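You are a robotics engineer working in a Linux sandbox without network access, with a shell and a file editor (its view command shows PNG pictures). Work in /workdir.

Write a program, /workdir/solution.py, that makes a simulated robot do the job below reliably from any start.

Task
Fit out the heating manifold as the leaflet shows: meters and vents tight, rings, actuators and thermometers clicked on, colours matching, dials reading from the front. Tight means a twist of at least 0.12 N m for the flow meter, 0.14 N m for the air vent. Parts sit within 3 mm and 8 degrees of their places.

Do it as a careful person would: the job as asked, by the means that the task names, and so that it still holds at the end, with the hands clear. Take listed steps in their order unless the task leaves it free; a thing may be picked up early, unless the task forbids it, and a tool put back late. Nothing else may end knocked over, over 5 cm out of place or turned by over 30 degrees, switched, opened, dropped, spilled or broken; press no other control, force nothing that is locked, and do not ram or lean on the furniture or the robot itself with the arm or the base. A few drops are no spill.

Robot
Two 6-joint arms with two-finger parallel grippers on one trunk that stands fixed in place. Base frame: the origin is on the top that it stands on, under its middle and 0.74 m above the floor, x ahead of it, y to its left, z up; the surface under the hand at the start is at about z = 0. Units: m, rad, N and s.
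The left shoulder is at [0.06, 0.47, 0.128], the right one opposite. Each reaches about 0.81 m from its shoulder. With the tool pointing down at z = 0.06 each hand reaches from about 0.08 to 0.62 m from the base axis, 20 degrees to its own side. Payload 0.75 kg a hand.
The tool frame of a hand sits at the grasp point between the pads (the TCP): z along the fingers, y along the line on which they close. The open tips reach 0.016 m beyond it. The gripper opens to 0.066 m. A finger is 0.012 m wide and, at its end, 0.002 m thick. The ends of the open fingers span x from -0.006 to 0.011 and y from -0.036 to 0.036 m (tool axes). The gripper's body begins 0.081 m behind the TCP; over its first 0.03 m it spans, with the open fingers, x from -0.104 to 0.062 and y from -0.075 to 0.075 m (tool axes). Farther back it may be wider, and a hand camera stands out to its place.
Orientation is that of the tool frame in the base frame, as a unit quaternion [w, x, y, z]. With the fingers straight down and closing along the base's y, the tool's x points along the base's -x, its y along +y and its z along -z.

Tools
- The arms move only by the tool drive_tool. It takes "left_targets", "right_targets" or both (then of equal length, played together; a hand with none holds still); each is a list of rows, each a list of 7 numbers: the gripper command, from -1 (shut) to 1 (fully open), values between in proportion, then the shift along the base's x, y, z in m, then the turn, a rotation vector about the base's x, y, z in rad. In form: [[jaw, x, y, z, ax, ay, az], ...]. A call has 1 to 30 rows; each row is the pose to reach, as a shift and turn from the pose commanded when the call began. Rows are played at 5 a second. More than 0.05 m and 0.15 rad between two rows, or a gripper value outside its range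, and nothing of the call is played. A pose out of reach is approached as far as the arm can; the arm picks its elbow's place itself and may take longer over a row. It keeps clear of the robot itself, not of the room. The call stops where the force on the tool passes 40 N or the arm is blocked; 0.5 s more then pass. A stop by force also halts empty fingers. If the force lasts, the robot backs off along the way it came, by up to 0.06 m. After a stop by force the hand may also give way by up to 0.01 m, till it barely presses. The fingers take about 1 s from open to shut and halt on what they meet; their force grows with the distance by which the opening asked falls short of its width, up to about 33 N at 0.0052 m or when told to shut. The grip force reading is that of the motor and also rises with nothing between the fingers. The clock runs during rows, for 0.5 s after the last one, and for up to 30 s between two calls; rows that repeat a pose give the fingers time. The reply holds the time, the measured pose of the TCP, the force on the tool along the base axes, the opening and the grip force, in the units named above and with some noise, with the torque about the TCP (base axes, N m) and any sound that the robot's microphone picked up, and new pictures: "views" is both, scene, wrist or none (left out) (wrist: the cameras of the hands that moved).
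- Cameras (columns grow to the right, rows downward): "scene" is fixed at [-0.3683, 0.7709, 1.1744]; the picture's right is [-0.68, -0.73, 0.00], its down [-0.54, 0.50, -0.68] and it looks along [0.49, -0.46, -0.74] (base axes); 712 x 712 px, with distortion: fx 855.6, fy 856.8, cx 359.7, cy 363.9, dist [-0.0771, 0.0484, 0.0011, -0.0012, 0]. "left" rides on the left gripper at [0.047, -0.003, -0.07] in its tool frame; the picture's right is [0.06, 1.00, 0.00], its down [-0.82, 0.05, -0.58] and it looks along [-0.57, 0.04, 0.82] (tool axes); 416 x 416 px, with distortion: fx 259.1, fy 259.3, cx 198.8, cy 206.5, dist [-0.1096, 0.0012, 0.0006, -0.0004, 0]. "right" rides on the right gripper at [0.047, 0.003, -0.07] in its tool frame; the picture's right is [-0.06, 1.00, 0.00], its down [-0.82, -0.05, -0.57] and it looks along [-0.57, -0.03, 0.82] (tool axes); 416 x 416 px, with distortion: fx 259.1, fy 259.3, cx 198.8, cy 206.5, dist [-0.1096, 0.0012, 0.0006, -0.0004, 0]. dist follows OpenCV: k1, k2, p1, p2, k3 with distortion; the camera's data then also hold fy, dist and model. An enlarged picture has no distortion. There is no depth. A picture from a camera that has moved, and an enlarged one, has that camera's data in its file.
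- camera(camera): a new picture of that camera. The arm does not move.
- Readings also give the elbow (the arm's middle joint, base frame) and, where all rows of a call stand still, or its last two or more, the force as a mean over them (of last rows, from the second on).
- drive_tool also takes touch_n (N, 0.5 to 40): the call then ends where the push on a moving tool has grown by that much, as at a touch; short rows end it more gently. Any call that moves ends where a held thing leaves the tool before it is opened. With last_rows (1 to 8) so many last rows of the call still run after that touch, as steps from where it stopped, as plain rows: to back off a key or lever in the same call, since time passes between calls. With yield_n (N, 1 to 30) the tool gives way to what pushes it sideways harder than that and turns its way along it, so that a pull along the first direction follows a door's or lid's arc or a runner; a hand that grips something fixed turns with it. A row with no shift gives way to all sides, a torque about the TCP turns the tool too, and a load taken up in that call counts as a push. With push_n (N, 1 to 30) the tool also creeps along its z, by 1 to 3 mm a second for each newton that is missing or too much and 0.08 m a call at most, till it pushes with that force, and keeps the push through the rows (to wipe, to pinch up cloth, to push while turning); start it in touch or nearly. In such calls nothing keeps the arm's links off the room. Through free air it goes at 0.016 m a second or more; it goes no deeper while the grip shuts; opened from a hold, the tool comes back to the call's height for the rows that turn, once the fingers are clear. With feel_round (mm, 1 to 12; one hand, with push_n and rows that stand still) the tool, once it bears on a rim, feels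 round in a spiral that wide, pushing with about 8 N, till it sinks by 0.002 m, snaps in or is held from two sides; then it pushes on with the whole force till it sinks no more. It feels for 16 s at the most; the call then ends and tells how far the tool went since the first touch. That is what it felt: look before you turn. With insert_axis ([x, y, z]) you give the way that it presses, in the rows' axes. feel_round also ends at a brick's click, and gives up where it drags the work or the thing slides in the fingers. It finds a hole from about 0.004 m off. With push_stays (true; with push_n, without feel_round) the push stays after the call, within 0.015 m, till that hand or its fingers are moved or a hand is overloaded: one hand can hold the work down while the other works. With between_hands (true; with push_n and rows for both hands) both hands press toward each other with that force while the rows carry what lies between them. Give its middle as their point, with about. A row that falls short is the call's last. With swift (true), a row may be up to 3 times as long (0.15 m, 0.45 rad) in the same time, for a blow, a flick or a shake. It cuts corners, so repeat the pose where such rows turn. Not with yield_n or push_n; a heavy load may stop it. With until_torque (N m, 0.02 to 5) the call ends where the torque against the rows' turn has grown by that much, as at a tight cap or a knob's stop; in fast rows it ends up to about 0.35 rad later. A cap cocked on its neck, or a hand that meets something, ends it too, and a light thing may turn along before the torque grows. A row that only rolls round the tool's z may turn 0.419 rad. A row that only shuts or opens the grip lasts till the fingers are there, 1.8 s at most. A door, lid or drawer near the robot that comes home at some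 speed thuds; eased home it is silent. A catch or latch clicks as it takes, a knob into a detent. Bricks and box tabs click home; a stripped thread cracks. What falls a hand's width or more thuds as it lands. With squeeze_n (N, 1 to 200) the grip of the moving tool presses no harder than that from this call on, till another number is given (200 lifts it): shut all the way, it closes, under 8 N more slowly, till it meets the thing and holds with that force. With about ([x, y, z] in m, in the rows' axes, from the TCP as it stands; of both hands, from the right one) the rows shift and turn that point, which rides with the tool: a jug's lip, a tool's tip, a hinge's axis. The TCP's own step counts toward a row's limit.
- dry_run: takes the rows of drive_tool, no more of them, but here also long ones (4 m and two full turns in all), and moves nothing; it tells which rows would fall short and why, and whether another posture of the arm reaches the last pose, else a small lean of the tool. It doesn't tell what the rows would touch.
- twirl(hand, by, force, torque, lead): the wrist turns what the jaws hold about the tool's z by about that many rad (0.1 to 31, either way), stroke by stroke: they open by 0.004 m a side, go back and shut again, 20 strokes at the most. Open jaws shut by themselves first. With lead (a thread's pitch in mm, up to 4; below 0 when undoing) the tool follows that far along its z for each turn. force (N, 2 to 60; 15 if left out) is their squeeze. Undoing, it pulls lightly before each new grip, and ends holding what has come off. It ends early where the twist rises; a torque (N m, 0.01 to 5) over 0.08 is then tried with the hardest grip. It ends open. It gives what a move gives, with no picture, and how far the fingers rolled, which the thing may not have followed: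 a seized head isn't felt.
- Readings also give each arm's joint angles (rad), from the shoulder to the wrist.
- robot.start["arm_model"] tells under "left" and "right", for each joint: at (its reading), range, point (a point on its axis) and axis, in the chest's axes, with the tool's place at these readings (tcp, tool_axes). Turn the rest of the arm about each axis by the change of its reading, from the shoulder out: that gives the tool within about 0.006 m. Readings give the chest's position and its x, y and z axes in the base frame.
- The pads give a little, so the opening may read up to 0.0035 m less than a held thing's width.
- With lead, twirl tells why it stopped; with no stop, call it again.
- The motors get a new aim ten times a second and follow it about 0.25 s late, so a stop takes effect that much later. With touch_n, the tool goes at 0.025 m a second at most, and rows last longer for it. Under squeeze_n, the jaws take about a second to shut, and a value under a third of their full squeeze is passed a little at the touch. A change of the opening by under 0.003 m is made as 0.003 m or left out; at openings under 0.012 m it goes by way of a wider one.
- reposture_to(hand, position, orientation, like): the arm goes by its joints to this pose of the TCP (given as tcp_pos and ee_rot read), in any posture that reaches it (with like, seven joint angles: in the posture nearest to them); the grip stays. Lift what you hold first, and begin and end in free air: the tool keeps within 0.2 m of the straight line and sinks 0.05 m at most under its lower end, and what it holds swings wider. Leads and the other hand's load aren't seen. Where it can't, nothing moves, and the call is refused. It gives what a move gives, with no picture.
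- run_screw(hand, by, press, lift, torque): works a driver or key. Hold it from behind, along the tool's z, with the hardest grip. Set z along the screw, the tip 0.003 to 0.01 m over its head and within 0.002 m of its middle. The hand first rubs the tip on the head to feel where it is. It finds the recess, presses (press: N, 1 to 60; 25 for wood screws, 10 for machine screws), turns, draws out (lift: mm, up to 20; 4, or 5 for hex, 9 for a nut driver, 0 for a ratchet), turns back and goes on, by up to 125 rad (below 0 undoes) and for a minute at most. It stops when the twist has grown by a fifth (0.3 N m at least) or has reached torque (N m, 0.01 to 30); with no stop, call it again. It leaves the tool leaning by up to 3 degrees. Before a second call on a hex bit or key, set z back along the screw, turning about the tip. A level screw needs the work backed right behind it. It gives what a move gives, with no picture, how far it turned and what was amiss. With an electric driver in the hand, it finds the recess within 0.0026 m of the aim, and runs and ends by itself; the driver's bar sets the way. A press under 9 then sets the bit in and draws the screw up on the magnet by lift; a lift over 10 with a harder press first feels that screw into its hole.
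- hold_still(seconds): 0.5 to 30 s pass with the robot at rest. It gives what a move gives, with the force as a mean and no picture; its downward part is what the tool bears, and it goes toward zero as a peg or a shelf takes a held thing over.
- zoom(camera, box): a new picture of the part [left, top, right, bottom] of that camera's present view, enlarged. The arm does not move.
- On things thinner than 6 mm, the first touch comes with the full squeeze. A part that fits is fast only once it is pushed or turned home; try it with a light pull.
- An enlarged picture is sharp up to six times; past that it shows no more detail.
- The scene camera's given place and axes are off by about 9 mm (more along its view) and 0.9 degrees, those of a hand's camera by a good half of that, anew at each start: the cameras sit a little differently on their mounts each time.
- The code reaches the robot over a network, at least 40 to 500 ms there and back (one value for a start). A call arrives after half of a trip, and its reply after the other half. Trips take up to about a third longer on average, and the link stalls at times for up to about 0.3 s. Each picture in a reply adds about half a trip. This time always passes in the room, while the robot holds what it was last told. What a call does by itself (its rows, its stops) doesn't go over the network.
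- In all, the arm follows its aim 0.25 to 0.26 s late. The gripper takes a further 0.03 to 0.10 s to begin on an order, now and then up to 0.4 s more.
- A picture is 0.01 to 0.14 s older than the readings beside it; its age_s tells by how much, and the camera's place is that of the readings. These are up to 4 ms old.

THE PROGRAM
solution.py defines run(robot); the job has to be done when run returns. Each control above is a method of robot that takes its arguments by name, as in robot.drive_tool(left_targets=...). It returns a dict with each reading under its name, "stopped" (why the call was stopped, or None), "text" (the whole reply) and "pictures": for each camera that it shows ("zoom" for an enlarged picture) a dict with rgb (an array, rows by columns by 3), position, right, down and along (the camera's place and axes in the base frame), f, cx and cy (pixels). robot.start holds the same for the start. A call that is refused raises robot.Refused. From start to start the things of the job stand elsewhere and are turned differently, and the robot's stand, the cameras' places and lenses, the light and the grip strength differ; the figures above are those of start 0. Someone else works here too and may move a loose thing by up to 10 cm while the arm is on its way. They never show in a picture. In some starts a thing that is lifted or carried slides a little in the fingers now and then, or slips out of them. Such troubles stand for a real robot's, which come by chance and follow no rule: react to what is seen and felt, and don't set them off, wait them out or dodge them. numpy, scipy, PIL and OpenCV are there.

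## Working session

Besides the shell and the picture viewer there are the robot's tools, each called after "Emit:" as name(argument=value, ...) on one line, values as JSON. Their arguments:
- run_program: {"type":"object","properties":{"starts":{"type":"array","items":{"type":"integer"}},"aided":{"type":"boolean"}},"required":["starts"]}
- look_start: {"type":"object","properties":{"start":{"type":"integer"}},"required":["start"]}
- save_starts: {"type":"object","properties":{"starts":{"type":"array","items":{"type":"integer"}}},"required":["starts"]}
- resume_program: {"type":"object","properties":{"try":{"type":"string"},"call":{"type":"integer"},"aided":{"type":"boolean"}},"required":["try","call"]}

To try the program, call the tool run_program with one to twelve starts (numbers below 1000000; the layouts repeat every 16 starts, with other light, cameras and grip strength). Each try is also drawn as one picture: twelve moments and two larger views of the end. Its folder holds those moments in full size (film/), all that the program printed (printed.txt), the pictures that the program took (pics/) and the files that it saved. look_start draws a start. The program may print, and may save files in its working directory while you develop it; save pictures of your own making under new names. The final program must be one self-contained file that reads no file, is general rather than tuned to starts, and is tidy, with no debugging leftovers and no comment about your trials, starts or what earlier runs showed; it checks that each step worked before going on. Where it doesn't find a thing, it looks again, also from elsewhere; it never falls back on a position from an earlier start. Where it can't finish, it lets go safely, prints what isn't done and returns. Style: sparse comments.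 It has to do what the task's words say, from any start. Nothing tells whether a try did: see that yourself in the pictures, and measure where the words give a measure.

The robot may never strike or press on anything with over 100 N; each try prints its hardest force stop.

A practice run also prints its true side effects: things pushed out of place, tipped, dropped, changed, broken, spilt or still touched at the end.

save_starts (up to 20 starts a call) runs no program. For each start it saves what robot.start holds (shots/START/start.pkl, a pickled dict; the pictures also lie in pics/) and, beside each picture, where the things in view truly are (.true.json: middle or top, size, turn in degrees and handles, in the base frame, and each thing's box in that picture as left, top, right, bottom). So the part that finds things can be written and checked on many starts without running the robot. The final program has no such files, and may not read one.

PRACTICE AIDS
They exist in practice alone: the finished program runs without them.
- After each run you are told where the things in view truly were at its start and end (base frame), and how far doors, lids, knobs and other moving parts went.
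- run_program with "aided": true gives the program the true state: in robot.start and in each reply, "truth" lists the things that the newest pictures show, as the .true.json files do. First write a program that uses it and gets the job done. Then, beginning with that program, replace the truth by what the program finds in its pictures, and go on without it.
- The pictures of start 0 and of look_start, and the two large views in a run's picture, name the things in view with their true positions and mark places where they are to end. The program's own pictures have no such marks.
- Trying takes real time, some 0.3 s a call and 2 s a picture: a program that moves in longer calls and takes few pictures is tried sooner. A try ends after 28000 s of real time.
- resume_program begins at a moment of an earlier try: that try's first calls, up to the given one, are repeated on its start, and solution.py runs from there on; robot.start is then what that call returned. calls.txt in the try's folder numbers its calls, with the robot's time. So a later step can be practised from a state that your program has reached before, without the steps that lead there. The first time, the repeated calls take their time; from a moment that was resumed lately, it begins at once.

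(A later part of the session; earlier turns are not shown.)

Emit:
run_program(starts=[2003,2005,1297,1299,1301,1302,1305,1307,1308,1309,1311,1315])

```text
start 2003: the program ran to its end; ended at 1425 s after 1163 calls; force stops 0; side effects: none; picture: runs/047_start2003/film.png
truly, at the start (base frame, m): lock collar middle [0.449, 0.44, 0.006], turned 16.0 degrees; lock collar middle [0.188, 0.312, 0.006], turned -124.0 degrees; lock collar middle [0.364, 0.141, 0.006], turned 166.0 degrees; lock collar middle [0.23, 0.525, 0.006], turned 46.0 degrees; flow meter middle [0.335, 0.449, 0.05], turned -85.0 degrees; valve adapter ring middle [0.082, -0.102, 0.006], turned -140.0 degrees; yellow actuator middle [0.076, -0.321, 0.026], turned -108.0 degrees; flow meter middle [0.34, 0.396, 0.05], turned -85.0 degrees; valve adapter ring middle [0.188, -0.259, 0.006], turned -106.0 degrees; green actuator middle [0.353, -0.227, 0.026], turned -126.0 degrees; flow meter middle [0.345, 0.344, 0.05], turned -85.0 degrees; valve adapter ring middle [0.229, -0.202, 0.006], turned -97.0 degrees; orange actuator middle [0.177, -0.36, 0.026], turned -96.0 degrees; flow meter middle [0.35, 0.291, 0.05], turned -85.0 degrees; valve adapter ring middle [0.155, -0.19, 0.006], turned -119.0 degrees; purple actuator middle [0.372, -0.301, 0.026], turned -75.0 degrees
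truly, at the end (base frame, m): lock collar middle [0.306, -0.013, 0.09], turned -119.0 degrees; lock collar middle [0.305, -0.067, 0.09], turned -124.0 degrees; lock collar middle [0.305, 0.098, 0.09], turned -149.0 degrees; lock collar middle [0.305, 0.043, 0.09], turned -89.0 degrees; flow meter middle [0.305, 0.098, 0.092], turned -174.0 degrees; yellow actuator middle [0.22, 0.098, 0.092], turned 87.0 degrees; flow meter middle [0.305, 0.043, 0.092], turned -124.0 degrees; green actuator middle [0.22, 0.043, 0.092], turned -110.0 degrees; flow meter middle [0.305, -0.013, 0.092], turned -158.0 degrees; orange actuator middle [0.22, -0.013, 0.092], turned -81.0 degrees; flow meter middle [0.305, -0.067, 0.092], turned 113.0 degrees; purple actuator middle [0.22, -0.068, 0.092], turned -44.0 degrees; air vent middle [0.22, -0.123, 0.089], turned -139.0 degrees; red thermometer middle [0.305, 0.155, 0.078], turned -91.0 degrees; air vent middle [0.305, -0.123, 0.089], turned -99.0 degrees; blue thermometer middle [0.22, 0.155, 0.078], turned -91.0 degrees
calls 1163 pics 228 sim 1425s real 1463s cpu 97s mishaps 0

start 2005: the program ran to its end; ended at 1600 s after 1289 calls; force stops 0; side effects: none; picture: runs/047_start2005/film.png
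truly, at the start (base frame, m): lock collar middle [0.237, 0.46, 0.006], turned -151.0 degrees; lock collar middle [0.195, 0.359, 0.006], turned -134.0 degrees; lock collar middle [0.144, 0.296, 0.006], turned -20.0 degrees; flow meter middle [0.392, 0.378, 0.05], turned -99.0 degrees; valve adapter ring middle [0.134, -0.265, 0.006], turned -74.0 degrees; yellow actuator middle [0.226, -0.41, 0.021], turned -179.0 degrees; flow meter middle [0.384, 0.325, 0.05], turned -99.0 degrees; valve adapter ring middle [0.154, -0.333, 0.006], turned -91.0 degrees; green actuator middle [0.389, -0.255, 0.026], turned -84.0 degrees; flow meter middle [0.376, 0.273, 0.05], turned -99.0 degrees; valve adapter ring middle [0.245, -0.273, 0.006], turned -136.0 degrees; orange actuator middle [0.419, -0.411, 0.026], turned -81.0 degrees; flow meter middle [0.369, 0.22, 0.05], turned -99.0 degrees; valve adapter ring middle [0.272, -0.344, 0.006], turned -101.0 degrees; purple actuator middle [0.319, -0.407, 0.026], turned -68.0 degrees; air vent middle [0.333, 0.387, 0.047], turned -99.0 degrees
truly, at the end (base frame, m): lock collar middle [0.355, 0.048, 0.09], turned 118.0 degrees; lock collar middle [0.355, -0.007, 0.09], turned 45.0 degrees; lock collar middle [0.355, -0.063, 0.09], turned 12.0 degrees; lock collar middle [0.355, -0.118, 0.09], turned -135.0 degrees; flow meter middle [0.355, 0.048, 0.092], turned -171.0 degrees; yellow actuator middle [0.27, 0.048, 0.092], turned -137.0 degrees; flow meter middle [0.355, -0.007, 0.092], turned 59.0 degrees; green actuator middle [0.27, -0.008, 0.092], turned -114.0 degrees; flow meter middle [0.355, -0.063, 0.092], turned 96.0 degrees; orange actuator middle [0.27, -0.062, 0.092], turned 4.0 degrees; flow meter middle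 [0.355, -0.118, 0.092], turned -81.0 degrees; purple actuator middle [0.27, -0.118, 0.092], turned 80.0 degrees; air vent middle [0.27, -0.173, 0.089], turned -180.0 degrees; red thermometer middle [0.355, 0.105, 0.078], turned -90.0 degrees; air vent middle [0.355, -0.173, 0.089], turned -108.0 degrees; blue thermometer middle [0.27, 0.105, 0.078], turned -90.0 degrees
calls 1289 pics 253 sim 1600s real 1602s cpu 122s mishaps 1

start 1297: the program ran to its end; ended at 2379 s after 1838 calls; force stops 8, the hardest at 44 N; side effects: none; picture: runs/047_start1297/film.png
truly, at the start (base frame, m): lock collar middle [0.201, 0.228, 0.006], turned -72.0 degrees; lock collar middle [0.142, -0.04, 0.006], turned 150.0 degrees; lock collar middle [0.181, 0.465, 0.006], turned 98.0 degrees; lock collar middle [0.159, 0.371, 0.006], turned 152.0 degrees; flow meter middle [0.403, 0.392, 0.05], turned -91.0 degrees; valve adapter ring middle [0.166, -0.173, 0.006], turned -106.0 degrees; yellow actuator middle [0.127, -0.296, 0.026], turned -128.0 degrees; flow meter middle [0.402, 0.339, 0.05], turned -91.0 degrees; valve adapter ring middle [0.222, -0.308, 0.006], turned -74.0 degrees; green actuator middle [0.38, -0.289, 0.021], turned -179.0 degrees; flow meter middle [0.401, 0.286, 0.05], turned -91.0 degrees; valve adapter ring middle [0.31, -0.27, 0.006], turned -71.0 degrees; orange actuator middle [0.226, -0.427, 0.026], turned -98.0 degrees; flow meter middle [0.4, 0.233, 0.05], turned -91.0 degrees; valve adapter ring middle [0.309, -0.329, 0.006], turned -75.0 degrees; purple actuator middle [0.334, -0.406, 0.026], turned -87.0 degrees
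truly, at the end (base frame, m): lock collar middle [0.354, -0.007, 0.09], turned -102.0 degrees; lock collar middle [0.355, -0.118, 0.09], turned 165.0 degrees; lock collar middle [0.355, 0.048, 0.09], turned -13.0 degrees; lock collar middle [0.355, -0.063, 0.09], turned -58.0 degrees; flow meter middle [0.355, 0.048, 0.092], turned 179.0 degrees; valve adapter ring middle [0.27, 0.048, 0.068], turned 153.0 degrees; yellow actuator middle [0.27, 0.047, 0.092], turned 112.0 degrees; flow meter middle [0.355, -0.007, 0.092], turned -136.0 degrees; green actuator middle [0.27, -0.008, 0.092], turned 0.0 degrees; flow meter middle [0.355, -0.063, 0.092], turned 73.0 degrees; orange actuator middle [0.27, -0.063, 0.092], turned -53.0 degrees; flow meter middle [0.355, -0.118, 0.092], turned -119.0 degrees; purple actuator middle [0.27, -0.118, 0.092], turned -42.0 degrees; air vent middle [0.27, -0.173, 0.089], turned 179.0 degrees; red thermometer middle [0.355, 0.105, 0.078], turned -90.0 degrees; air vent middle [0.355, -0.173, 0.089], turned -137.0 degrees
calls 1838 pics 250 sim 2379s real 2445s cpu 160s mishaps 15 NOT DONE adapter ring for yellow

start 1299: the program ran to its end; ended at 1373 s after 1081 calls; force stops 0; side effects: none; picture: runs/047_start1299/film.png
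truly, at the start (base frame, m): lock collar middle [0.449, 0.44, 0.006], turned 16.0 degrees; lock collar middle [0.188, 0.312, 0.006], turned -124.0 degrees; lock collar middle [0.364, 0.141, 0.006], turned 166.0 degrees; lock collar middle [0.23, 0.525, 0.006], turned 46.0 degrees; flow meter middle [0.335, 0.449, 0.05], turned -85.0 degrees; valve adapter ring middle [0.082, -0.102, 0.006], turned -140.0 degrees; yellow actuator middle [0.076, -0.321, 0.026], turned -108.0 degrees; flow meter middle [0.34, 0.396, 0.05], turned -85.0 degrees; green actuator middle [0.353, -0.227, 0.026], turned -126.0 degrees; flow meter middle [0.345, 0.344, 0.05], turned -85.0 degrees; orange actuator middle [0.177, -0.36, 0.026], turned -96.0 degrees; flow meter middle [0.35, 0.291, 0.05], turned -85.0 degrees; purple actuator middle [0.372, -0.301, 0.026], turned -75.0 degrees; air vent middle [0.276, 0.443, 0.047], turned -85.0 degrees; red thermometer middle [0.286, 0.338, 0.024], turned -85.0 degrees; air vent middle [0.281, 0.391, 0.047], turned -85.0 degrees
truly, at the end (base frame, m): lock collar middle [0.305, -0.012, 0.09], turned -119.0 degrees; lock collar middle [0.304, -0.067, 0.09], turned -124.0 degrees; lock collar middle [0.305, 0.098, 0.09], turned -165.0 degrees; lock collar middle [0.305, 0.043, 0.09], turned -60.0 degrees; flow meter middle [0.305, 0.098, 0.092], turned -173.0 degrees; yellow actuator middle [0.22, 0.097, 0.092], turned 87.0 degrees; flow meter middle [0.305, 0.043, 0.092], turned -145.0 degrees; green actuator middle [0.22, 0.043, 0.092], turned -111.0 degrees; flow meter middle [0.305, -0.012, 0.092], turned -145.0 degrees; orange actuator middle [0.22, -0.013, 0.092], turned -81.0 degrees; flow meter middle [0.305, -0.067, 0.092],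 turned 104.0 degrees; purple actuator middle [0.22, -0.067, 0.092], turned -45.0 degrees; air vent middle [0.22, -0.123, 0.089], turned -3.0 degrees; red thermometer middle [0.305, 0.155, 0.078], turned -90.0 degrees; air vent middle [0.305, -0.123, 0.089], turned -144.0 degrees; blue thermometer middle [0.22, 0.155, 0.078], turned -90.0 degrees
calls 1081 pics 199 sim 1373s real 1404s cpu 91s mishaps 1

start 1301: the program ran to its end; ended at 1575 s after 1215 calls; force stops 0; side effects: none; picture: runs/047_start1301/film.png
truly, at the start (base frame, m): lock collar middle [0.237, 0.46, 0.006], turned -151.0 degrees; lock collar middle [0.195, 0.359, 0.006], turned -134.0 degrees; lock collar middle [0.144, 0.297, 0.006], turned -20.0 degrees; lock collar middle [0.464, 0.139, 0.006], turned 61.0 degrees; flow meter middle [0.392, 0.378, 0.05], turned -99.0 degrees; valve adapter ring middle [0.134, -0.265, 0.006], turned -74.0 degrees; yellow actuator middle [0.226, -0.41, 0.021], turned -179.0 degrees; flow meter middle [0.384, 0.325, 0.05], turned -99.0 degrees; valve adapter ring middle [0.154, -0.333, 0.006], turned -91.0 degrees; green actuator middle [0.39, -0.254, 0.026], turned -84.0 degrees; flow meter middle [0.376, 0.273, 0.05], turned -99.0 degrees; valve adapter ring middle [0.245, -0.273, 0.006], turned -136.0 degrees; orange actuator middle [0.419, -0.411, 0.026], turned -81.0 degrees; flow meter middle [0.368, 0.22, 0.05], turned -99.0 degrees; valve adapter ring middle [0.272, -0.344, 0.006], turned -101.0 degrees; purple actuator middle [0.319, -0.407, 0.026], turned -68.0 degrees
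truly, at the end (base frame, m): lock collar middle [0.354, 0.048, 0.09], turned 118.0 degrees; lock collar middle [0.355, -0.007, 0.09], turned 45.0 degrees; lock collar middle [0.356, -0.062, 0.09], turned -20.0 degrees; lock collar middle [0.355, -0.118, 0.09], turned -149.0 degrees; flow meter middle [0.355, 0.048, 0.092], turned -168.0 degrees; yellow actuator middle [0.27, 0.048, 0.092], turned -135.0 degrees; flow meter middle [0.355, -0.007, 0.092], turned 36.0 degrees; green actuator middle [0.27, -0.007, 0.092], turned -114.0 degrees; flow meter middle [0.355, -0.062, 0.092], turned 114.0 degrees; orange actuator middle [0.27, -0.062, 0.092], turned 8.0 degrees; flow meter middle [0.355, -0.117, 0.092], turned -93.0 degrees; purple actuator middle [0.27, -0.117, 0.092], turned -23.0 degrees; air vent middle [0.27, -0.173, 0.089], turned -170.0 degrees; red thermometer middle [0.355, 0.105, 0.078], turned -90.0 degrees; air vent middle [0.355, -0.173, 0.089], turned -144.0 degrees; blue thermometer middle [0.27, 0.105, 0.078], turned -91.0 degrees
calls 1215 pics 220 sim 1575s real 1545s cpu 110s mishaps 0

start 1302: the program ran to its end; ended at 1445 s after 1176 calls; force stops 0; side effects: none; picture: runs/047_start1302/film.png
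truly, at the start (base frame, m): lock collar middle [0.413, 0.526, 0.006], turned 43.0 degrees; lock collar middle [0.431, 0.633, 0.006], turned 39.0 degrees; lock collar middle [0.12, 0.589, 0.006], turned -148.0 degrees; lock collar middle [0.164, 0.779, 0.006], turned 89.0 degrees; flow meter middle [0.268, 0.643, 0.05], turned -81.0 degrees; valve adapter ring middle [0.118, 0.016, 0.006], turned -108.0 degrees; yellow actuator middle [0.092, -0.162, 0.026], turned -122.0 degrees; flow meter middle [0.276, 0.59, 0.05], turned -81.0 degrees; valve adapter ring middle [0.171, -0.133, 0.006], turned 26.0 degrees; green actuator middle [0.441, -0.009, 0.026], turned -118.0 degrees; flow meter middle [0.283, 0.538, 0.05], turned -81.0 degrees; valve adapter ring middle [0.195, -0.029, 0.006], turned -93.0 degrees; orange actuator middle [0.199, -0.213, 0.021], turned 81.0 degrees; flow meter middle [0.291, 0.485, 0.05], turned -81.0 degrees; valve adapter ring middle [0.246, -0.085, 0.006], turned -76.0 degrees; purple actuator middle [0.402, -0.107, 0.026], turned -94.0 degrees
truly, at the end (base frame, m): lock collar middle [0.305, 0.133, 0.09], turned 59.0 degrees; lock collar middle [0.304, 0.243, 0.09], turned -95.0 degrees; lock collar middle [0.304, 0.188, 0.09], turned 48.0 degrees; lock collar middle [0.306, 0.298, 0.09], turned -76.0 degrees; flow meter middle [0.305, 0.298, 0.092], turned 135.0 degrees; yellow actuator middle [0.22, 0.297, 0.092], turned -106.0 degrees; flow meter middle [0.305, 0.243, 0.092], turned -157.0 degrees; green actuator middle [0.22, 0.242, 0.092], turned 32.0 degrees; flow meter middle [0.305, 0.188, 0.092], turned 70.0 degrees; orange actuator middle [0.22, 0.188, 0.092], turned 0.0 degrees; flow meter middle [0.305, 0.133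, 0.092], turned 40.0 degrees; purple actuator middle [0.22, 0.133, 0.092], turned 71.0 degrees; air vent middle [0.22, 0.077, 0.089], turned -94.0 degrees; red thermometer middle [0.305, 0.355, 0.078], turned -91.0 degrees; air vent middle [0.305, 0.077, 0.089], turned -106.0 degrees; blue thermometer middle [0.22, 0.355, 0.079], turned -91.0 degrees
calls 1176 pics 236 sim 1445s real 1463s cpu 98s mishaps 1

start 1305: the program ran to its end; ended at 1562 s after 1267 calls; force stops 0; side effects: none; picture: runs/047_start1305/film.png
truly, at the start (base frame, m): lock collar middle [0.027, 0.254, 0.006], turned -130.0 degrees; lock collar middle [0.275, 0.22, 0.006], turned 87.0 degrees; lock collar middle [0.162, 0.147, 0.006], turned 173.0 degrees; lock collar middle [0.202, 0.463, 0.006], turned 153.0 degrees; flow meter middle [0.42, 0.414, 0.05], turned -76.0 degrees; valve adapter ring middle [0.172, -0.259, 0.006], turned -89.0 degrees; yellow actuator middle [0.139, -0.323, 0.026], turned -66.0 degrees; flow meter middle [0.433, 0.363, 0.05], turned -76.0 degrees; valve adapter ring middle [0.236, -0.29, 0.006], turned -116.0 degrees; green actuator middle [0.366, -0.276, 0.026], turned -76.0 degrees; flow meter middle [0.447, 0.311, 0.05], turned -76.0 degrees; valve adapter ring middle [0.303, -0.254, 0.006], turned -92.0 degrees; flow meter middle [0.46, 0.26, 0.05], turned -76.0 degrees; valve adapter ring middle [0.308, -0.349, 0.006], turned -110.0 degrees; purple actuator middle [0.392, -0.394, 0.026], turned -121.0 degrees; air vent middle [0.362, 0.399, 0.047], turned -76.0 degrees
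truly, at the end (base frame, m): lock collar middle [0.355, -0.007, 0.09], turned -130.0 degrees; lock collar middle [0.356, -0.063, 0.09], turned -12.0 degrees; lock collar middle [0.356, -0.117, 0.09], turned -170.0 degrees; lock collar middle [0.355, 0.048, 0.09], turned 49.0 degrees; flow meter middle [0.355, 0.048, 0.092], turned -150.0 degrees; yellow actuator middle [0.27, 0.048, 0.092], turned -155.0 degrees; flow meter middle [0.355, -0.007, 0.092], turned -136.0 degrees; green actuator middle [0.27, -0.007, 0.092], turned -31.0 degrees; flow meter middle [0.355, -0.062, 0.092], turned 90.0 degrees; orange actuator middle [0.27, -0.062, 0.092], turned 60.0 degrees; flow meter middle [0.355, -0.117, 0.092], turned -99.0 degrees; purple actuator middle [0.27, -0.117, 0.092], turned -77.0 degrees; air vent middle [0.27, -0.173, 0.089], turned -157.0 degrees; red thermometer middle [0.355, 0.105, 0.078], turned -90.0 degrees; air vent middle [0.355, -0.173, 0.089], turned -119.0 degrees; blue thermometer middle [0.27, 0.105, 0.078], turned -89.0 degrees
calls 1267 pics 239 sim 1562s real 1559s cpu 108s mishaps 1

start 1307: the program ran to its end; ended at 1647 s after 1232 calls; force stops 0; side effects: none; picture: runs/047_start1307/film.png
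truly, at the start (base frame, m): lock collar middle [0.162, 0.255, 0.006], turned 46.0 degrees; lock collar middle [0.604, 0.357, 0.006], turned 56.0 degrees; lock collar middle [0.468, 0.549, 0.006], turned -64.0 degrees; lock collar middle [0.16, -0.06, 0.006], turned 22.0 degrees; flow meter middle [0.376, 0.463, 0.05], turned -100.0 degrees; valve adapter ring middle [0.201, -0.214, 0.006], turned -104.0 degrees; yellow actuator middle [0.137, -0.253, 0.026], turned -80.0 degrees; flow meter middle [0.367, 0.411, 0.05], turned -100.0 degrees; valve adapter ring middle [0.241, -0.305, 0.006], turned -98.0 degrees; green actuator middle [0.425, -0.222, 0.021], turned 137.0 degrees; flow meter middle [0.358, 0.359, 0.05], turned -100.0 degrees; valve adapter ring middle [0.305, -0.208, 0.006], turned -75.0 degrees; orange actuator middle [0.269, -0.396, 0.026], turned -95.0 degrees; flow meter middle [0.349, 0.306, 0.05], turned -100.0 degrees; valve adapter ring middle [0.34, -0.286, 0.006], turned -90.0 degrees; purple actuator middle [0.4, -0.344, 0.026], turned -86.0 degrees
truly, at the end (base frame, m): lock collar middle [0.355, -0.012, 0.09], turned 16.0 degrees; lock collar middle [0.355, 0.043, 0.09], turned -139.0 degrees; lock collar middle [0.354, 0.098, 0.09], turned -168.0 degrees; lock collar middle [0.356, -0.068, 0.09], turned 36.0 degrees; flow meter middle [0.355, 0.098, 0.092], turned 155.0 degrees; yellow actuator middle [0.27, 0.097, 0.092], turned -95.0 degrees; flow meter middle [0.355, 0.043, 0.092], turned -143.0 degrees; green actuator middle [0.27, 0.043, 0.092], turned 119.0 degrees; flow meter middle [0.355, -0.012, 0.092], turned 96.0 degrees; orange actuator middle [0.27, -0.013, 0.092], turned -65.0 degrees; flow meter middle [0.355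, -0.068, 0.092], turned 68.0 degrees; purple actuator middle [0.27, -0.068, 0.092], turned -57.0 degrees; air vent middle [0.27, -0.123, 0.089], turned 162.0 degrees; red thermometer middle [0.355, 0.155, 0.078], turned -90.0 degrees; air vent middle [0.355, -0.123, 0.089], turned 172.0 degrees; blue thermometer middle [0.27, 0.155, 0.078], turned -91.0 degrees
calls 1232 pics 258 sim 1647s real 1611s cpu 107s mishaps 0

start 1308: the program ran to its end; ended at 1796 s after 1253 calls; force stops 0; side effects: none; picture: runs/047_start1308/film.png
truly, at the start (base frame, m): lock collar middle [0.429, 0.313, 0.006], turned 157.0 degrees; lock collar middle [0.436, 0.501, 0.006], turned 114.0 degrees; lock collar middle [0.187, 0.393, 0.006], turned -11.0 degrees; lock collar middle [0.166, 0.275, 0.006], turned 2.0 degrees; flow meter middle [0.32, 0.404, 0.05], turned -83.0 degrees; valve adapter ring middle [0.247, -0.252, 0.006], turned -82.0 degrees; yellow actuator middle [0.229, -0.455, 0.026], turned -115.0 degrees; flow meter middle [0.327, 0.352, 0.05], turned -83.0 degrees; green actuator middle [0.404, -0.251, 0.026], turned -76.0 degrees; flow meter middle [0.333, 0.299, 0.05], turned -83.0 degrees; valve adapter ring middle [0.36, -0.32, 0.006], turned -117.0 degrees; orange actuator middle [0.447, -0.329, 0.021], turned -60.0 degrees; flow meter middle [0.339, 0.247, 0.05], turned -83.0 degrees; valve adapter ring middle [0.26, -0.312, 0.006], turned -98.0 degrees; purple actuator middle [0.307, -0.404, 0.026], turned -105.0 degrees; air vent middle [0.261, 0.397, 0.047], turned -83.0 degrees
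truly, at the end (base frame, m): lock collar middle [0.355, -0.062, 0.09], turned 157.0 degrees; lock collar middle [0.354, 0.048, 0.09], turned 23.0 degrees; lock collar middle [0.354, -0.008, 0.09], turned -116.0 degrees; lock collar middle [0.355, -0.117, 0.09], turned 152.0 degrees; flow meter middle [0.355, 0.048, 0.092], turned -159.0 degrees; yellow actuator middle [0.27, 0.047, 0.092], turned -160.0 degrees; flow meter middle [0.355, -0.008, 0.092], turned -125.0 degrees; green actuator middle [0.27, -0.008, 0.092], turned 14.0 degrees; flow meter middle [0.355, -0.062, 0.092], turned 115.0 degrees; orange actuator middle [0.27, -0.063, 0.092], turned 46.0 degrees; flow meter middle [0.355, -0.117, 0.092], turned -93.0 degrees; purple actuator middle [0.27, -0.118, 0.092], turned -61.0 degrees; air vent middle [0.27, -0.173, 0.089], turned -144.0 degrees; red thermometer middle [0.355, 0.105, 0.078], turned -89.0 degrees; air vent middle [0.355, -0.173, 0.089], turned -111.0 degrees; blue thermometer middle [0.27, 0.105, 0.078], turned -90.0 degrees
calls 1253 pics 249 sim 1796s real 1685s cpu 117s mishaps 1

start 1309: the program ran to its end; ended at 1582 s after 1147 calls; force stops 0; side effects: none; picture: runs/047_start1309/film.png
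truly, at the start (base frame, m): lock collar middle [0.44, 0.226, 0.006], turned 83.0 degrees; lock collar middle [0.468, 0.573, 0.006], turned 81.0 degrees; lock collar middle [0.388, 0.631, 0.006], turned -78.0 degrees; lock collar middle [0.431, 0.483, 0.006], turned -88.0 degrees; flow meter middle [0.34, 0.523, 0.05], turned -94.0 degrees; valve adapter ring middle [0.197, -0.185, 0.006], turned -94.0 degrees; yellow actuator middle [0.179, -0.318, 0.026], turned -89.0 degrees; flow meter middle [0.337, 0.47, 0.05], turned -94.0 degrees; valve adapter ring middle [0.223, -0.258, 0.006], turned -96.0 degrees; green actuator middle [0.431, -0.171, 0.026], turned -117.0 degrees; flow meter middle [0.333, 0.417, 0.05], turned -94.0 degrees; valve adapter ring middle [0.288, -0.188, 0.006], turned -109.0 degrees; orange actuator middle [0.271, -0.36, 0.026], turned -115.0 degrees; flow meter middle [0.33, 0.364, 0.05], turned -94.0 degrees; valve adapter ring middle [0.313, -0.26, 0.006], turned -109.0 degrees; purple actuator middle [0.464, -0.245, 0.026], turned -54.0 degrees
truly, at the end (base frame, m): lock collar middle [0.355, -0.017, 0.09], turned 84.0 degrees; lock collar middle [0.355, 0.093, 0.09], turned -54.0 degrees; lock collar middle [0.354, 0.148, 0.09], turned 163.0 degrees; lock collar middle [0.356, 0.037, 0.09], turned 137.0 degrees; flow meter middle [0.355, 0.148, 0.092], turned 163.0 degrees; yellow actuator middle [0.27, 0.148, 0.092], turned -44.0 degrees; flow meter middle [0.355, 0.093, 0.092], turned 86.0 degrees; green actuator middle [0.27, 0.093, 0.092], turned -102.0 degrees; flow meter middle [0.355, 0.038, 0.092], turned -153.0 degrees; orange actuator middle [0.27, 0.038, 0.092], turned -86.0 degrees; flow meter middle [0.355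, -0.017, 0.092], turned -5.0 degrees; purple actuator middle [0.27, -0.017, 0.092], turned 22.0 degrees; air vent middle [0.27, -0.073, 0.089], turned -64.0 degrees; red thermometer middle [0.355, 0.205, 0.078], turned -90.0 degrees; air vent middle [0.355, -0.073, 0.089], turned 32.0 degrees; blue thermometer middle [0.27, 0.205, 0.078], turned -89.0 degrees
calls 1147 pics 227 sim 1582s real 1563s cpu 110s mishaps 1

start 1311: the program ran to its end; ended at 1441 s after 1153 calls; force stops 0; side effects: none; picture: runs/047_start1311/film.png
truly, at the start (base frame, m): lock collar middle [0.425, 0.602, 0.006], turned 156.0 degrees; lock collar middle [0.488, 0.385, 0.006], turned 40.0 degrees; lock collar middle [0.333, 0.613, 0.006], turned 149.0 degrees; lock collar middle [0.162, 0.155, 0.006], turned -97.0 degrees; flow meter middle [0.389, 0.481, 0.05], turned -126.0 degrees; valve adapter ring middle [0.153, -0.108, 0.006], turned -124.0 degrees; yellow actuator middle [0.127, -0.317, 0.026], turned -86.0 degrees; flow meter middle [0.358, 0.438, 0.05], turned -126.0 degrees; valve adapter ring middle [0.188, -0.221, 0.006], turned -125.0 degrees; green actuator middle [0.368, -0.159, 0.026], turned -94.0 degrees; flow meter middle [0.327, 0.396, 0.05], turned -126.0 degrees; valve adapter ring middle [0.297, -0.168, 0.006], turned -127.0 degrees; orange actuator middle [0.447, -0.329, 0.026], turned -66.0 degrees; flow meter middle [0.296, 0.353, 0.05], turned -126.0 degrees; valve adapter ring middle [0.286, -0.289, 0.006], turned -57.0 degrees; purple actuator middle [0.371, -0.27, 0.026], turned -95.0 degrees
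truly, at the end (base frame, m): lock collar middle [0.354, 0.092, 0.09], turned 21.0 degrees; lock collar middle [0.356, 0.038, 0.09], turned -80.0 degrees; lock collar middle [0.354, 0.147, 0.09], turned 29.0 degrees; lock collar middle [0.355, -0.017, 0.09], turned -158.0 degrees; flow meter middle [0.355, 0.147, 0.092], turned 145.0 degrees; yellow actuator middle [0.27, 0.148, 0.092], turned -41.0 degrees; flow meter middle [0.355, 0.092, 0.092], turned 98.0 degrees; green actuator middle [0.27, 0.092, 0.092], turned -79.0 degrees; flow meter middle [0.355, 0.038, 0.092], turned 77.0 degrees; orange actuator middle [0.27, 0.037, 0.092], turned -20.0 degrees; flow meter middle [0.355, -0.017, 0.092], turned -7.0 degrees; purple actuator middle [0.27, -0.018, 0.092], turned -65.0 degrees; air vent middle [0.27, -0.073, 0.089], turned -81.0 degrees; red thermometer middle [0.355, 0.205, 0.078], turned -90.0 degrees; air vent middle [0.355, -0.073, 0.089], turned 145.0 degrees; blue thermometer middle [0.27, 0.205, 0.078], turned -91.0 degrees
calls 1153 pics 211 sim 1441s real 1428s cpu 92s mishaps 1

start 1315: the program ran to its end; ended at 1401 s after 1120 calls; force stops 0; side effects: none; picture: runs/047_start1315/film.png
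truly, at the start (base frame, m): lock collar middle [0.449, 0.44, 0.006], turned 16.0 degrees; lock collar middle [0.188, 0.312, 0.006], turned -124.0 degrees; lock collar middle [0.364, 0.141, 0.006], turned 166.0 degrees; lock collar middle [0.23, 0.525, 0.006], turned 46.0 degrees; flow meter middle [0.335, 0.449, 0.05], turned -85.0 degrees; valve adapter ring middle [0.082, -0.102, 0.006], turned -140.0 degrees; yellow actuator middle [0.076, -0.321, 0.026], turned -108.0 degrees; flow meter middle [0.34, 0.396, 0.05], turned -85.0 degrees; valve adapter ring middle [0.188, -0.259, 0.006], turned -106.0 degrees; green actuator middle [0.353, -0.227, 0.026], turned -126.0 degrees; flow meter middle [0.345, 0.344, 0.05], turned -85.0 degrees; valve adapter ring middle [0.229, -0.202, 0.006], turned -97.0 degrees; orange actuator middle [0.177, -0.36, 0.026], turned -96.0 degrees; flow meter middle [0.35, 0.291, 0.05], turned -85.0 degrees; valve adapter ring middle [0.155, -0.19, 0.006], turned -119.0 degrees; purple actuator middle [0.372, -0.301, 0.026], turned -75.0 degrees
truly, at the end (base frame, m): lock collar middle [0.305, -0.012, 0.09], turned -119.0 degrees; lock collar middle [0.305, -0.067, 0.09], turned -123.0 degrees; lock collar middle [0.305, 0.098, 0.09], turned -164.0 degrees; lock collar middle [0.305, 0.043, 0.09], turned -89.0 degrees; flow meter middle [0.305, 0.098, 0.092], turned -175.0 degrees; yellow actuator middle [0.22, 0.097, 0.092], turned 87.0 degrees; flow meter middle [0.305, 0.043, 0.092], turned -129.0 degrees; green actuator middle [0.22, 0.043, 0.092], turned -96.0 degrees; flow meter middle [0.305, -0.012, 0.092], turned -143.0 degrees; orange actuator middle [0.22, -0.013, 0.092], turned -81.0 degrees; flow meter middle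 [0.305, -0.067, 0.092], turned 115.0 degrees; purple actuator middle [0.22, -0.067, 0.092], turned -45.0 degrees; air vent middle [0.22, -0.123, 0.089], turned 169.0 degrees; red thermometer middle [0.305, 0.155, 0.078], turned -90.0 degrees; air vent middle [0.305, -0.123, 0.089], turned -123.0 degrees; blue thermometer middle [0.22, 0.155, 0.078], turned -90.0 degrees
calls 1120 pics 229 sim 1401s real 1450s cpu 102s mishaps 0
```

```bash
cd /workdir; grep -E "PRINT|STOPPED|REFUSED|NOT DONE|HEARD thud" runs/047_*/log.txt | cut -c1-230
```

```text
runs/047_start1297/log.txt:[931 1170s] PRINT Trying again after: the adapter ring for yellow is not in its place
runs/047_start1297/log.txt:[993 1249s] PRINT Trying again after: the adapter ring caught on the rim
runs/047_start1297/log.txt:[1049 1321s] PRINT Trying again after: the adapter ring caught on the rim
runs/047_start1297/log.txt:[1099 1381s] PRINT Trying again after: the adapter ring caught on the rim
runs/047_start1297/log.txt:[1153 1450s] PRINT Trying again after: the adapter ring caught on the rim
runs/047_start1297/log.txt:[1205 1518s] PRINT Trying again after: the adapter ring caught on the rim
runs/047_start1297/log.txt:[1252 1576s] PRINT Trying again after: the adapter ring caught on the rim
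runs/047_start1297/log.txt:[1307 1648s] PRINT Trying again after: the adapter ring caught on the rim
runs/047_start1297/log.txt:[1364 1721s] PRINT Trying again after: the adapter ring caught on the rim
runs/047_start1297/log.txt:[1415 1788s] PRINT Trying again after: the adapter ring caught on the rim
runs/047_start1297/log.txt:[1468 1856s] PRINT Trying again after: the adapter ring caught on the rim
runs/047_start1297/log.txt:[1517 1922s] PRINT Trying again after: the adapter ring caught on the rim
runs/047_start1297/log.txt:[1529 1939s] NOT DONE adapter ring for yellow
runs/047_start1297/log.txt:[1746 2242s] STOPPED: stopped in row 3 (left hand): the force on the tool passed its limit at 41 N (the readings are from after the stop); the commanded pose is now the measured one
runs/047_start1297/log.txt:[1748 2246s] STOPPED: stopped in row 3 (left hand): the force on the tool passed its limit at 43 N (the readings are from after the stop); the commanded pose is now the measured one
runs/047_start1297/log.txt:[1752 2249s] PRINT Trying again after: the adapter ring for yellow did not click
runs/047_start1297/log.txt:[1766 2270s] STOPPED: stopped in row 3 (left hand): the force on the tool passed its limit at 41 N (the readings are from after the stop); the commanded pose is now the measured one
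runs/047_start1297/log.txt:[1771 2278s] PRINT Trying again after: the adapter ring for yellow did not click
runs/047_start1297/log.txt:[1782 2292s] STOPPED: stopped in row 3 (left hand): the force on the tool passed its limit at 41 N (the readings are from after the stop); the commanded pose is now the measured one
runs/047_start1297/log.txt:[1784 2296s] STOPPED: stopped in row 3 (left hand): the force on the tool passed its limit at 43 N (the readings are from after the stop); the commanded pose is now the measured one
runs/047_start1297/log.txt:[1789 2300s] PRINT Trying again after: the adapter ring for yellow did not click
runs/047_start1297/log.txt:[1803 2322s] STOPPED: stopped in row 3 (left hand): the force on the tool passed its limit at 44 N (the readings are from after the stop); the commanded pose is now the measured one
runs/047_start1297/log.txt:[1804 2324s] STOPPED: stopped in row 10 (left hand): the force on the tool passed its limit at 40 N (the readings are from after the stop); the commanded pose is now the measured one
runs/047_start1297/log.txt:[1805 2327s] STOPPED: stopped in row 11 (left hand): the force on the tool passed its limit at 42 N (the readings are from after the stop); the commanded pose is now the measured one
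runs/047_start1299/log.txt:[796 970s] PRINT Trying again after: the lock collar is not where it was seen
runs/047_start1302/log.txt:[884 1048s] PRINT Trying again after: the adapter ring is not where it was seen
runs/047_start1305/log.txt:[894 1066s] PRINT Trying again after: the lock collar is not where it was seen
runs/047_start1308/log.txt:[938 1320s] PRINT Trying again after: the lock collar is not where it was seen
runs/047_start1309/log.txt:[859 1152s] PRINT Trying again after: the adapter ring is not where it was seen
runs/047_start1311/log.txt:[862 1046s] PRINT Trying again after: the hand did not get to the adapter ring
runs/047_start2005/log.txt:[1195 1467s] STOPPED: stopped in row 7 (right hand): the held thing left the tool; the commanded pose is now the measured one
runs/047_start2005/log.txt:[1195 1467s] HEARD thud
runs/047_start2005/log.txt:[1195 1467s] PRINT Trying again after: stopped in row 7 (right hand): the held thing left the tool; the commanded pose is now the measured one
```

```bash
cd /workdir; dev/lg 047_start1297 900 1000; dev/lg 047_start1297 1515 1560
```

```text
[900 1123s]    bear 3 miss [-0.6  0.8 -2.3] F [ 1.4 -0.9  2.4] origin z 112.7
[902 1126s]    bear 4 miss [-0.8  0.7 -1.2] F [ 1.8 -2.8  6.7] origin z 82.9
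[903 1127s]    bear 0 miss [-0.  -0.   0.1] F [ 1.2 -3.4 -0.7] origin z 83.0
[907 1130s]    site True 83.5 85/0.83 
[907 1130s] -- fasten
[907 1130s] done lock collar for yellow
[907 1130s] ===== adapter ring for yellow real 1171
[907 1130s] -- fetch
[907 1130s] choose adapter ring@[ 153.4 -173.2   -0.6] tilt 0 R [ 153.4 -170.7   18.9] yaw 90 tilt 0 q [ 1.2   0.11  2.19  0.06  0.85 -0.37] cost 1.5
[914 1147s]    shut 33.6
[915 1148s] -- deliver
[917 1153s]    hold ['167/0.54', '183/0.62'] change [ 0.3  0.3 -0.1 -0.  -0.   0. ] slant -0.1 w 33.6 
[917 1153s]    insert [259.3  46.6  62. ] R [261.5  45.7  81.7] yaw 345 tilt 0 q [1.15 0.8  0.8  0.06 1.55 1.42]
[922 1160s]    bear 3 miss [ 0.  -0.6 -1.9] F [ -4.2 -10.7  -0.5] origin z 63.1
[924 1162s]    bear 4 miss [ 0.3  0.2 -1.2] F [ 4.7  8.2 11. ] origin z 62.8
[925 1164s]    bear 12 miss [-0.2 -0.3  1.9] F [ 2.5  6.8 18.9] origin z 62.6
[926 1166s] HEARD snap
[926 1166s]    bear 22 miss [-0.7 -0.4  0.8] F [-1.  -0.3 22.9] origin z 61.5
[927 1168s]    bear 0 miss [ 0.3 -0.   0.1] F [ 5.2 10.9  7. ] origin z 61.6
[931 1170s]    site False 62.1 76/0.95 
[931 1170s]    lose adapter ring@[259.3  46.6  62.1] tilt 0
[931 1170s] PRINT Trying again after: the adapter ring for yellow is not in its place
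[931 1170s] MISHAP w 46.6 R [261.3  44.9 105.7] yaw 345 tilt 1 q [1.16 0.78 0.75 0.05 1.61 1.42]
[932 1173s]    bear 0 miss [-0.1 -0.2 -5. ] F [2.8 9.  0.2] 
[934 1176s] -- fetch
[934 1176s] choose adapter ring@[ 298.2 -270.9   -0.6] tilt 0 R [ 302.2 -273.2   18.9] yaw 330 tilt 11 q [0.52 0.19 2.1  0.27 0.98 0.92] cost 2.0
[941 1185s]    shut 33.8
[942 1186s] -- deliver
[945 1191s]    hold ['147/0.53', '175/0.60'] change [-0.2  0.1 -0.1  0.  -0.   0. ] slant 11.3 w 33.8 
[945 1191s]    insert [259.3  46.6  62. ] R [260.6  41.8  80.7] yaw 285 tilt 11 q [1.11 0.64 1.11 0.2  1.26 2.39]
[950 1198s]    bear 3 miss [-0.7  1.3  8.1] F [ 2.3  4.1 13.4] origin z 73.2
[951 1199s]    bear 0 miss [-0.3 -0.5  0.2] F [-0.2 -1.1 -0.3] origin z 73.3
[956 1205s]    bear 3 miss [0.6 0.5 8.4] F [ 1.  -0.5 12.7] origin z 73.4
[957 1206s]    bear 0 miss [ 0.  -0.1  0.1] F [1.3 3.1 0.2] origin z 73.6
[964 1214s]    bear 3 miss [0.6 0.9 8. ] F [-3.8 -8.2  9.6] origin z 73.1
[965 1216s]    bear 0 miss [ 0.1 -0.2  0.6] F [-0.3 -1.4 -1.2] origin z 73.7
[970 1221s]    bear 3 miss [-1.   1.2  8.2] F [-4.2 -5.9  8.8] origin z 73.2
[971 1223s]    bear 0 miss [ 0.1 -0.2  0.2] F [1.5 4.9 0.2] origin z 73.4
[978 1231s]    bear 3 miss [-0.2  0.1  8.1] F [-2.1 -3.7 12.5] origin z 73.2
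[979 1232s]    bear 0 miss [0.1 0.  0.1] F [2.4 4.1 1.3] origin z 73.3
[985 1239s]    bear 3 miss [1.  1.7 8.2] F [ 0.7  0.3 13.6] origin z 73.3
[986 1240s]    bear 0 miss [0.7 0.2 1.1] F [ 0.3 -0.4 -0.4] origin z 74.4
[991 1246s]    bear 3 miss [-0.9  1.6  7.8] F [ 0.8  3.  13.2] origin z 72.9
[992 1248s]    bear 0 miss [0.2 0.1 0.2] F [ 2.4  5.1 -0.5] origin z 73.1
[993 1249s] PRINT Trying again after: the adapter ring caught on the rim
[993 1249s] MISHAP w 33.8 R [257.5  42.1  98.7] yaw 285 tilt 12 q [1.11 0.61 1.09 0.2  1.28 2.39]
[994 1250s]    bear 0 miss [0.5 0.7 1.9] F [ 1.   0.1 -0.4] origin z 82.0
[996 1253s] -- deliver
[999 1262s]    hold ['190/0.59', '195/0.61'] change [-0.5 -0.1 -0.1  0.   0.  -0. ] slant 11.3 w 33.8 
[999 1262s]    insert [259.3  46.6  62. ] R [255.   47.7  80.7] yaw 165 tilt 11 q [ 1.24  0.77  0.86 -0.14  1.5  -1.62]
[1515 1920s]    bear 3 miss [0.4 0.5 8.1] F [ 1.1  3.3 14.3] origin z 73.1
[1516 1921s]    bear 0 miss [ 0.4 -0.1  0.4] F [-1.8 -3.  -1. ] origin z 73.5
[1517 1922s] PRINT Trying again after: the adapter ring caught on the rim
[1517 1922s] MISHAP w 33.4 R [255.6  44.4  98.1] yaw 209 tilt 12 q [ 1.21  0.62  1.09 -0.08  1.28 -2.4 ]
[1518 1924s]    bear 0 miss [-0.4 -0.4  1.1] F [ 1.5  3.3 -0.3] origin z 81.5
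[1520 1926s] -- deliver
[1522 1932s]    hold ['307/0.77', '325/0.84'] change [0.1 0.1 0.1 0.  0.  0. ] slant 11.3 w 33.4 
[1522 1932s]    set down [ 119.8 -160.6    2.7] R [ 120.1 -159.9   20.9] yaw 75 tilt 0 q [ 1.31  0.1   2.19  0.06  0.86 -0.  ]
[1525 1936s]    bear 2 miss [ 0.  -0.3  0.3] F [-0.5 -0.5  6. ] origin z 3.0
[1526 1937s]    bear 0 miss [-0.   0.1 -0. ] F [-0.3 -0.3  3.3] origin z 3.0
[1529 1939s] NOT DONE adapter ring for yellow
[1529 1939s] ===== adapter ring for green real 2038
[1529 1939s] -- fetch
[1530 1939s]    permits True cramp -164.6 R [ 119.8 -160.9   19.5] yaw 75 tilt 0 q [ 1.31  0.1   2.19  0.06  0.86 -0.  ] every row is in reach
[1530 1939s] choose adapter ring@[ 119.1 -163.3    0. ] tilt 0 R [ 119.8 -160.9   19.5] yaw 75 tilt 0 q [ 1.31  0.1   2.19  0.06  0.86 -0.  ] cost 0.9
[1534 1942s]    permits True cramp -164.4 R [ 119.9 -161.2   19.7] yaw 75 tilt 0 q [ 1.31  0.1   2.19  0.06  0.86 -0.  ] every row is in reach
[1537 1946s]    shut 33.4
[1538 1948s] -- deliver
[1541 1951s]    hold ['197/0.64', '199/0.65'] change [ 0.1  0.2  0.1 -0.   0.  -0. ] slant -0.1 w 33.4 
[1541 1951s]    insert [259.   -8.4  62. ] R [261.1  -6.7  80.8] yaw 45 tilt 0 q [1.12 0.58 1.2  0.06 1.37 0.33]
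[1547 1959s]    bear 3 miss [-0.5  0.5  6.4] F [ 2.1  3.  13. ] origin z 71.4
[1548 1960s]    bear 0 miss [ 0.  -0.9 -3.3] F [ 0.7  0.1 -3.9] origin z 68.0
[1555 1968s]    bear 3 miss [-0.3 -0.1 -2. ] F [-1.6 -1.8  2.9] origin z 63.0
[1557 1970s]    bear 4 miss [ 0.1 -0.1 -0.9] F [-1.9  0.2  6.4] origin z 63.1
[1558 1972s]    bear 12 miss [-0.   0.2  1.8] F [-1.2 -0.1 16.6] origin z 62.9
[1559 1973s]    bear 22 miss [-0.1  0.2  1.9] F [-1.1  0.8 25.4] origin z 62.7
[1560 1974s] HEARD snap
[1560 1974s]    bear 30 miss [-0.7  0.2  0.9] F [-5.  -7.1 28.9] origin z 61.6
```

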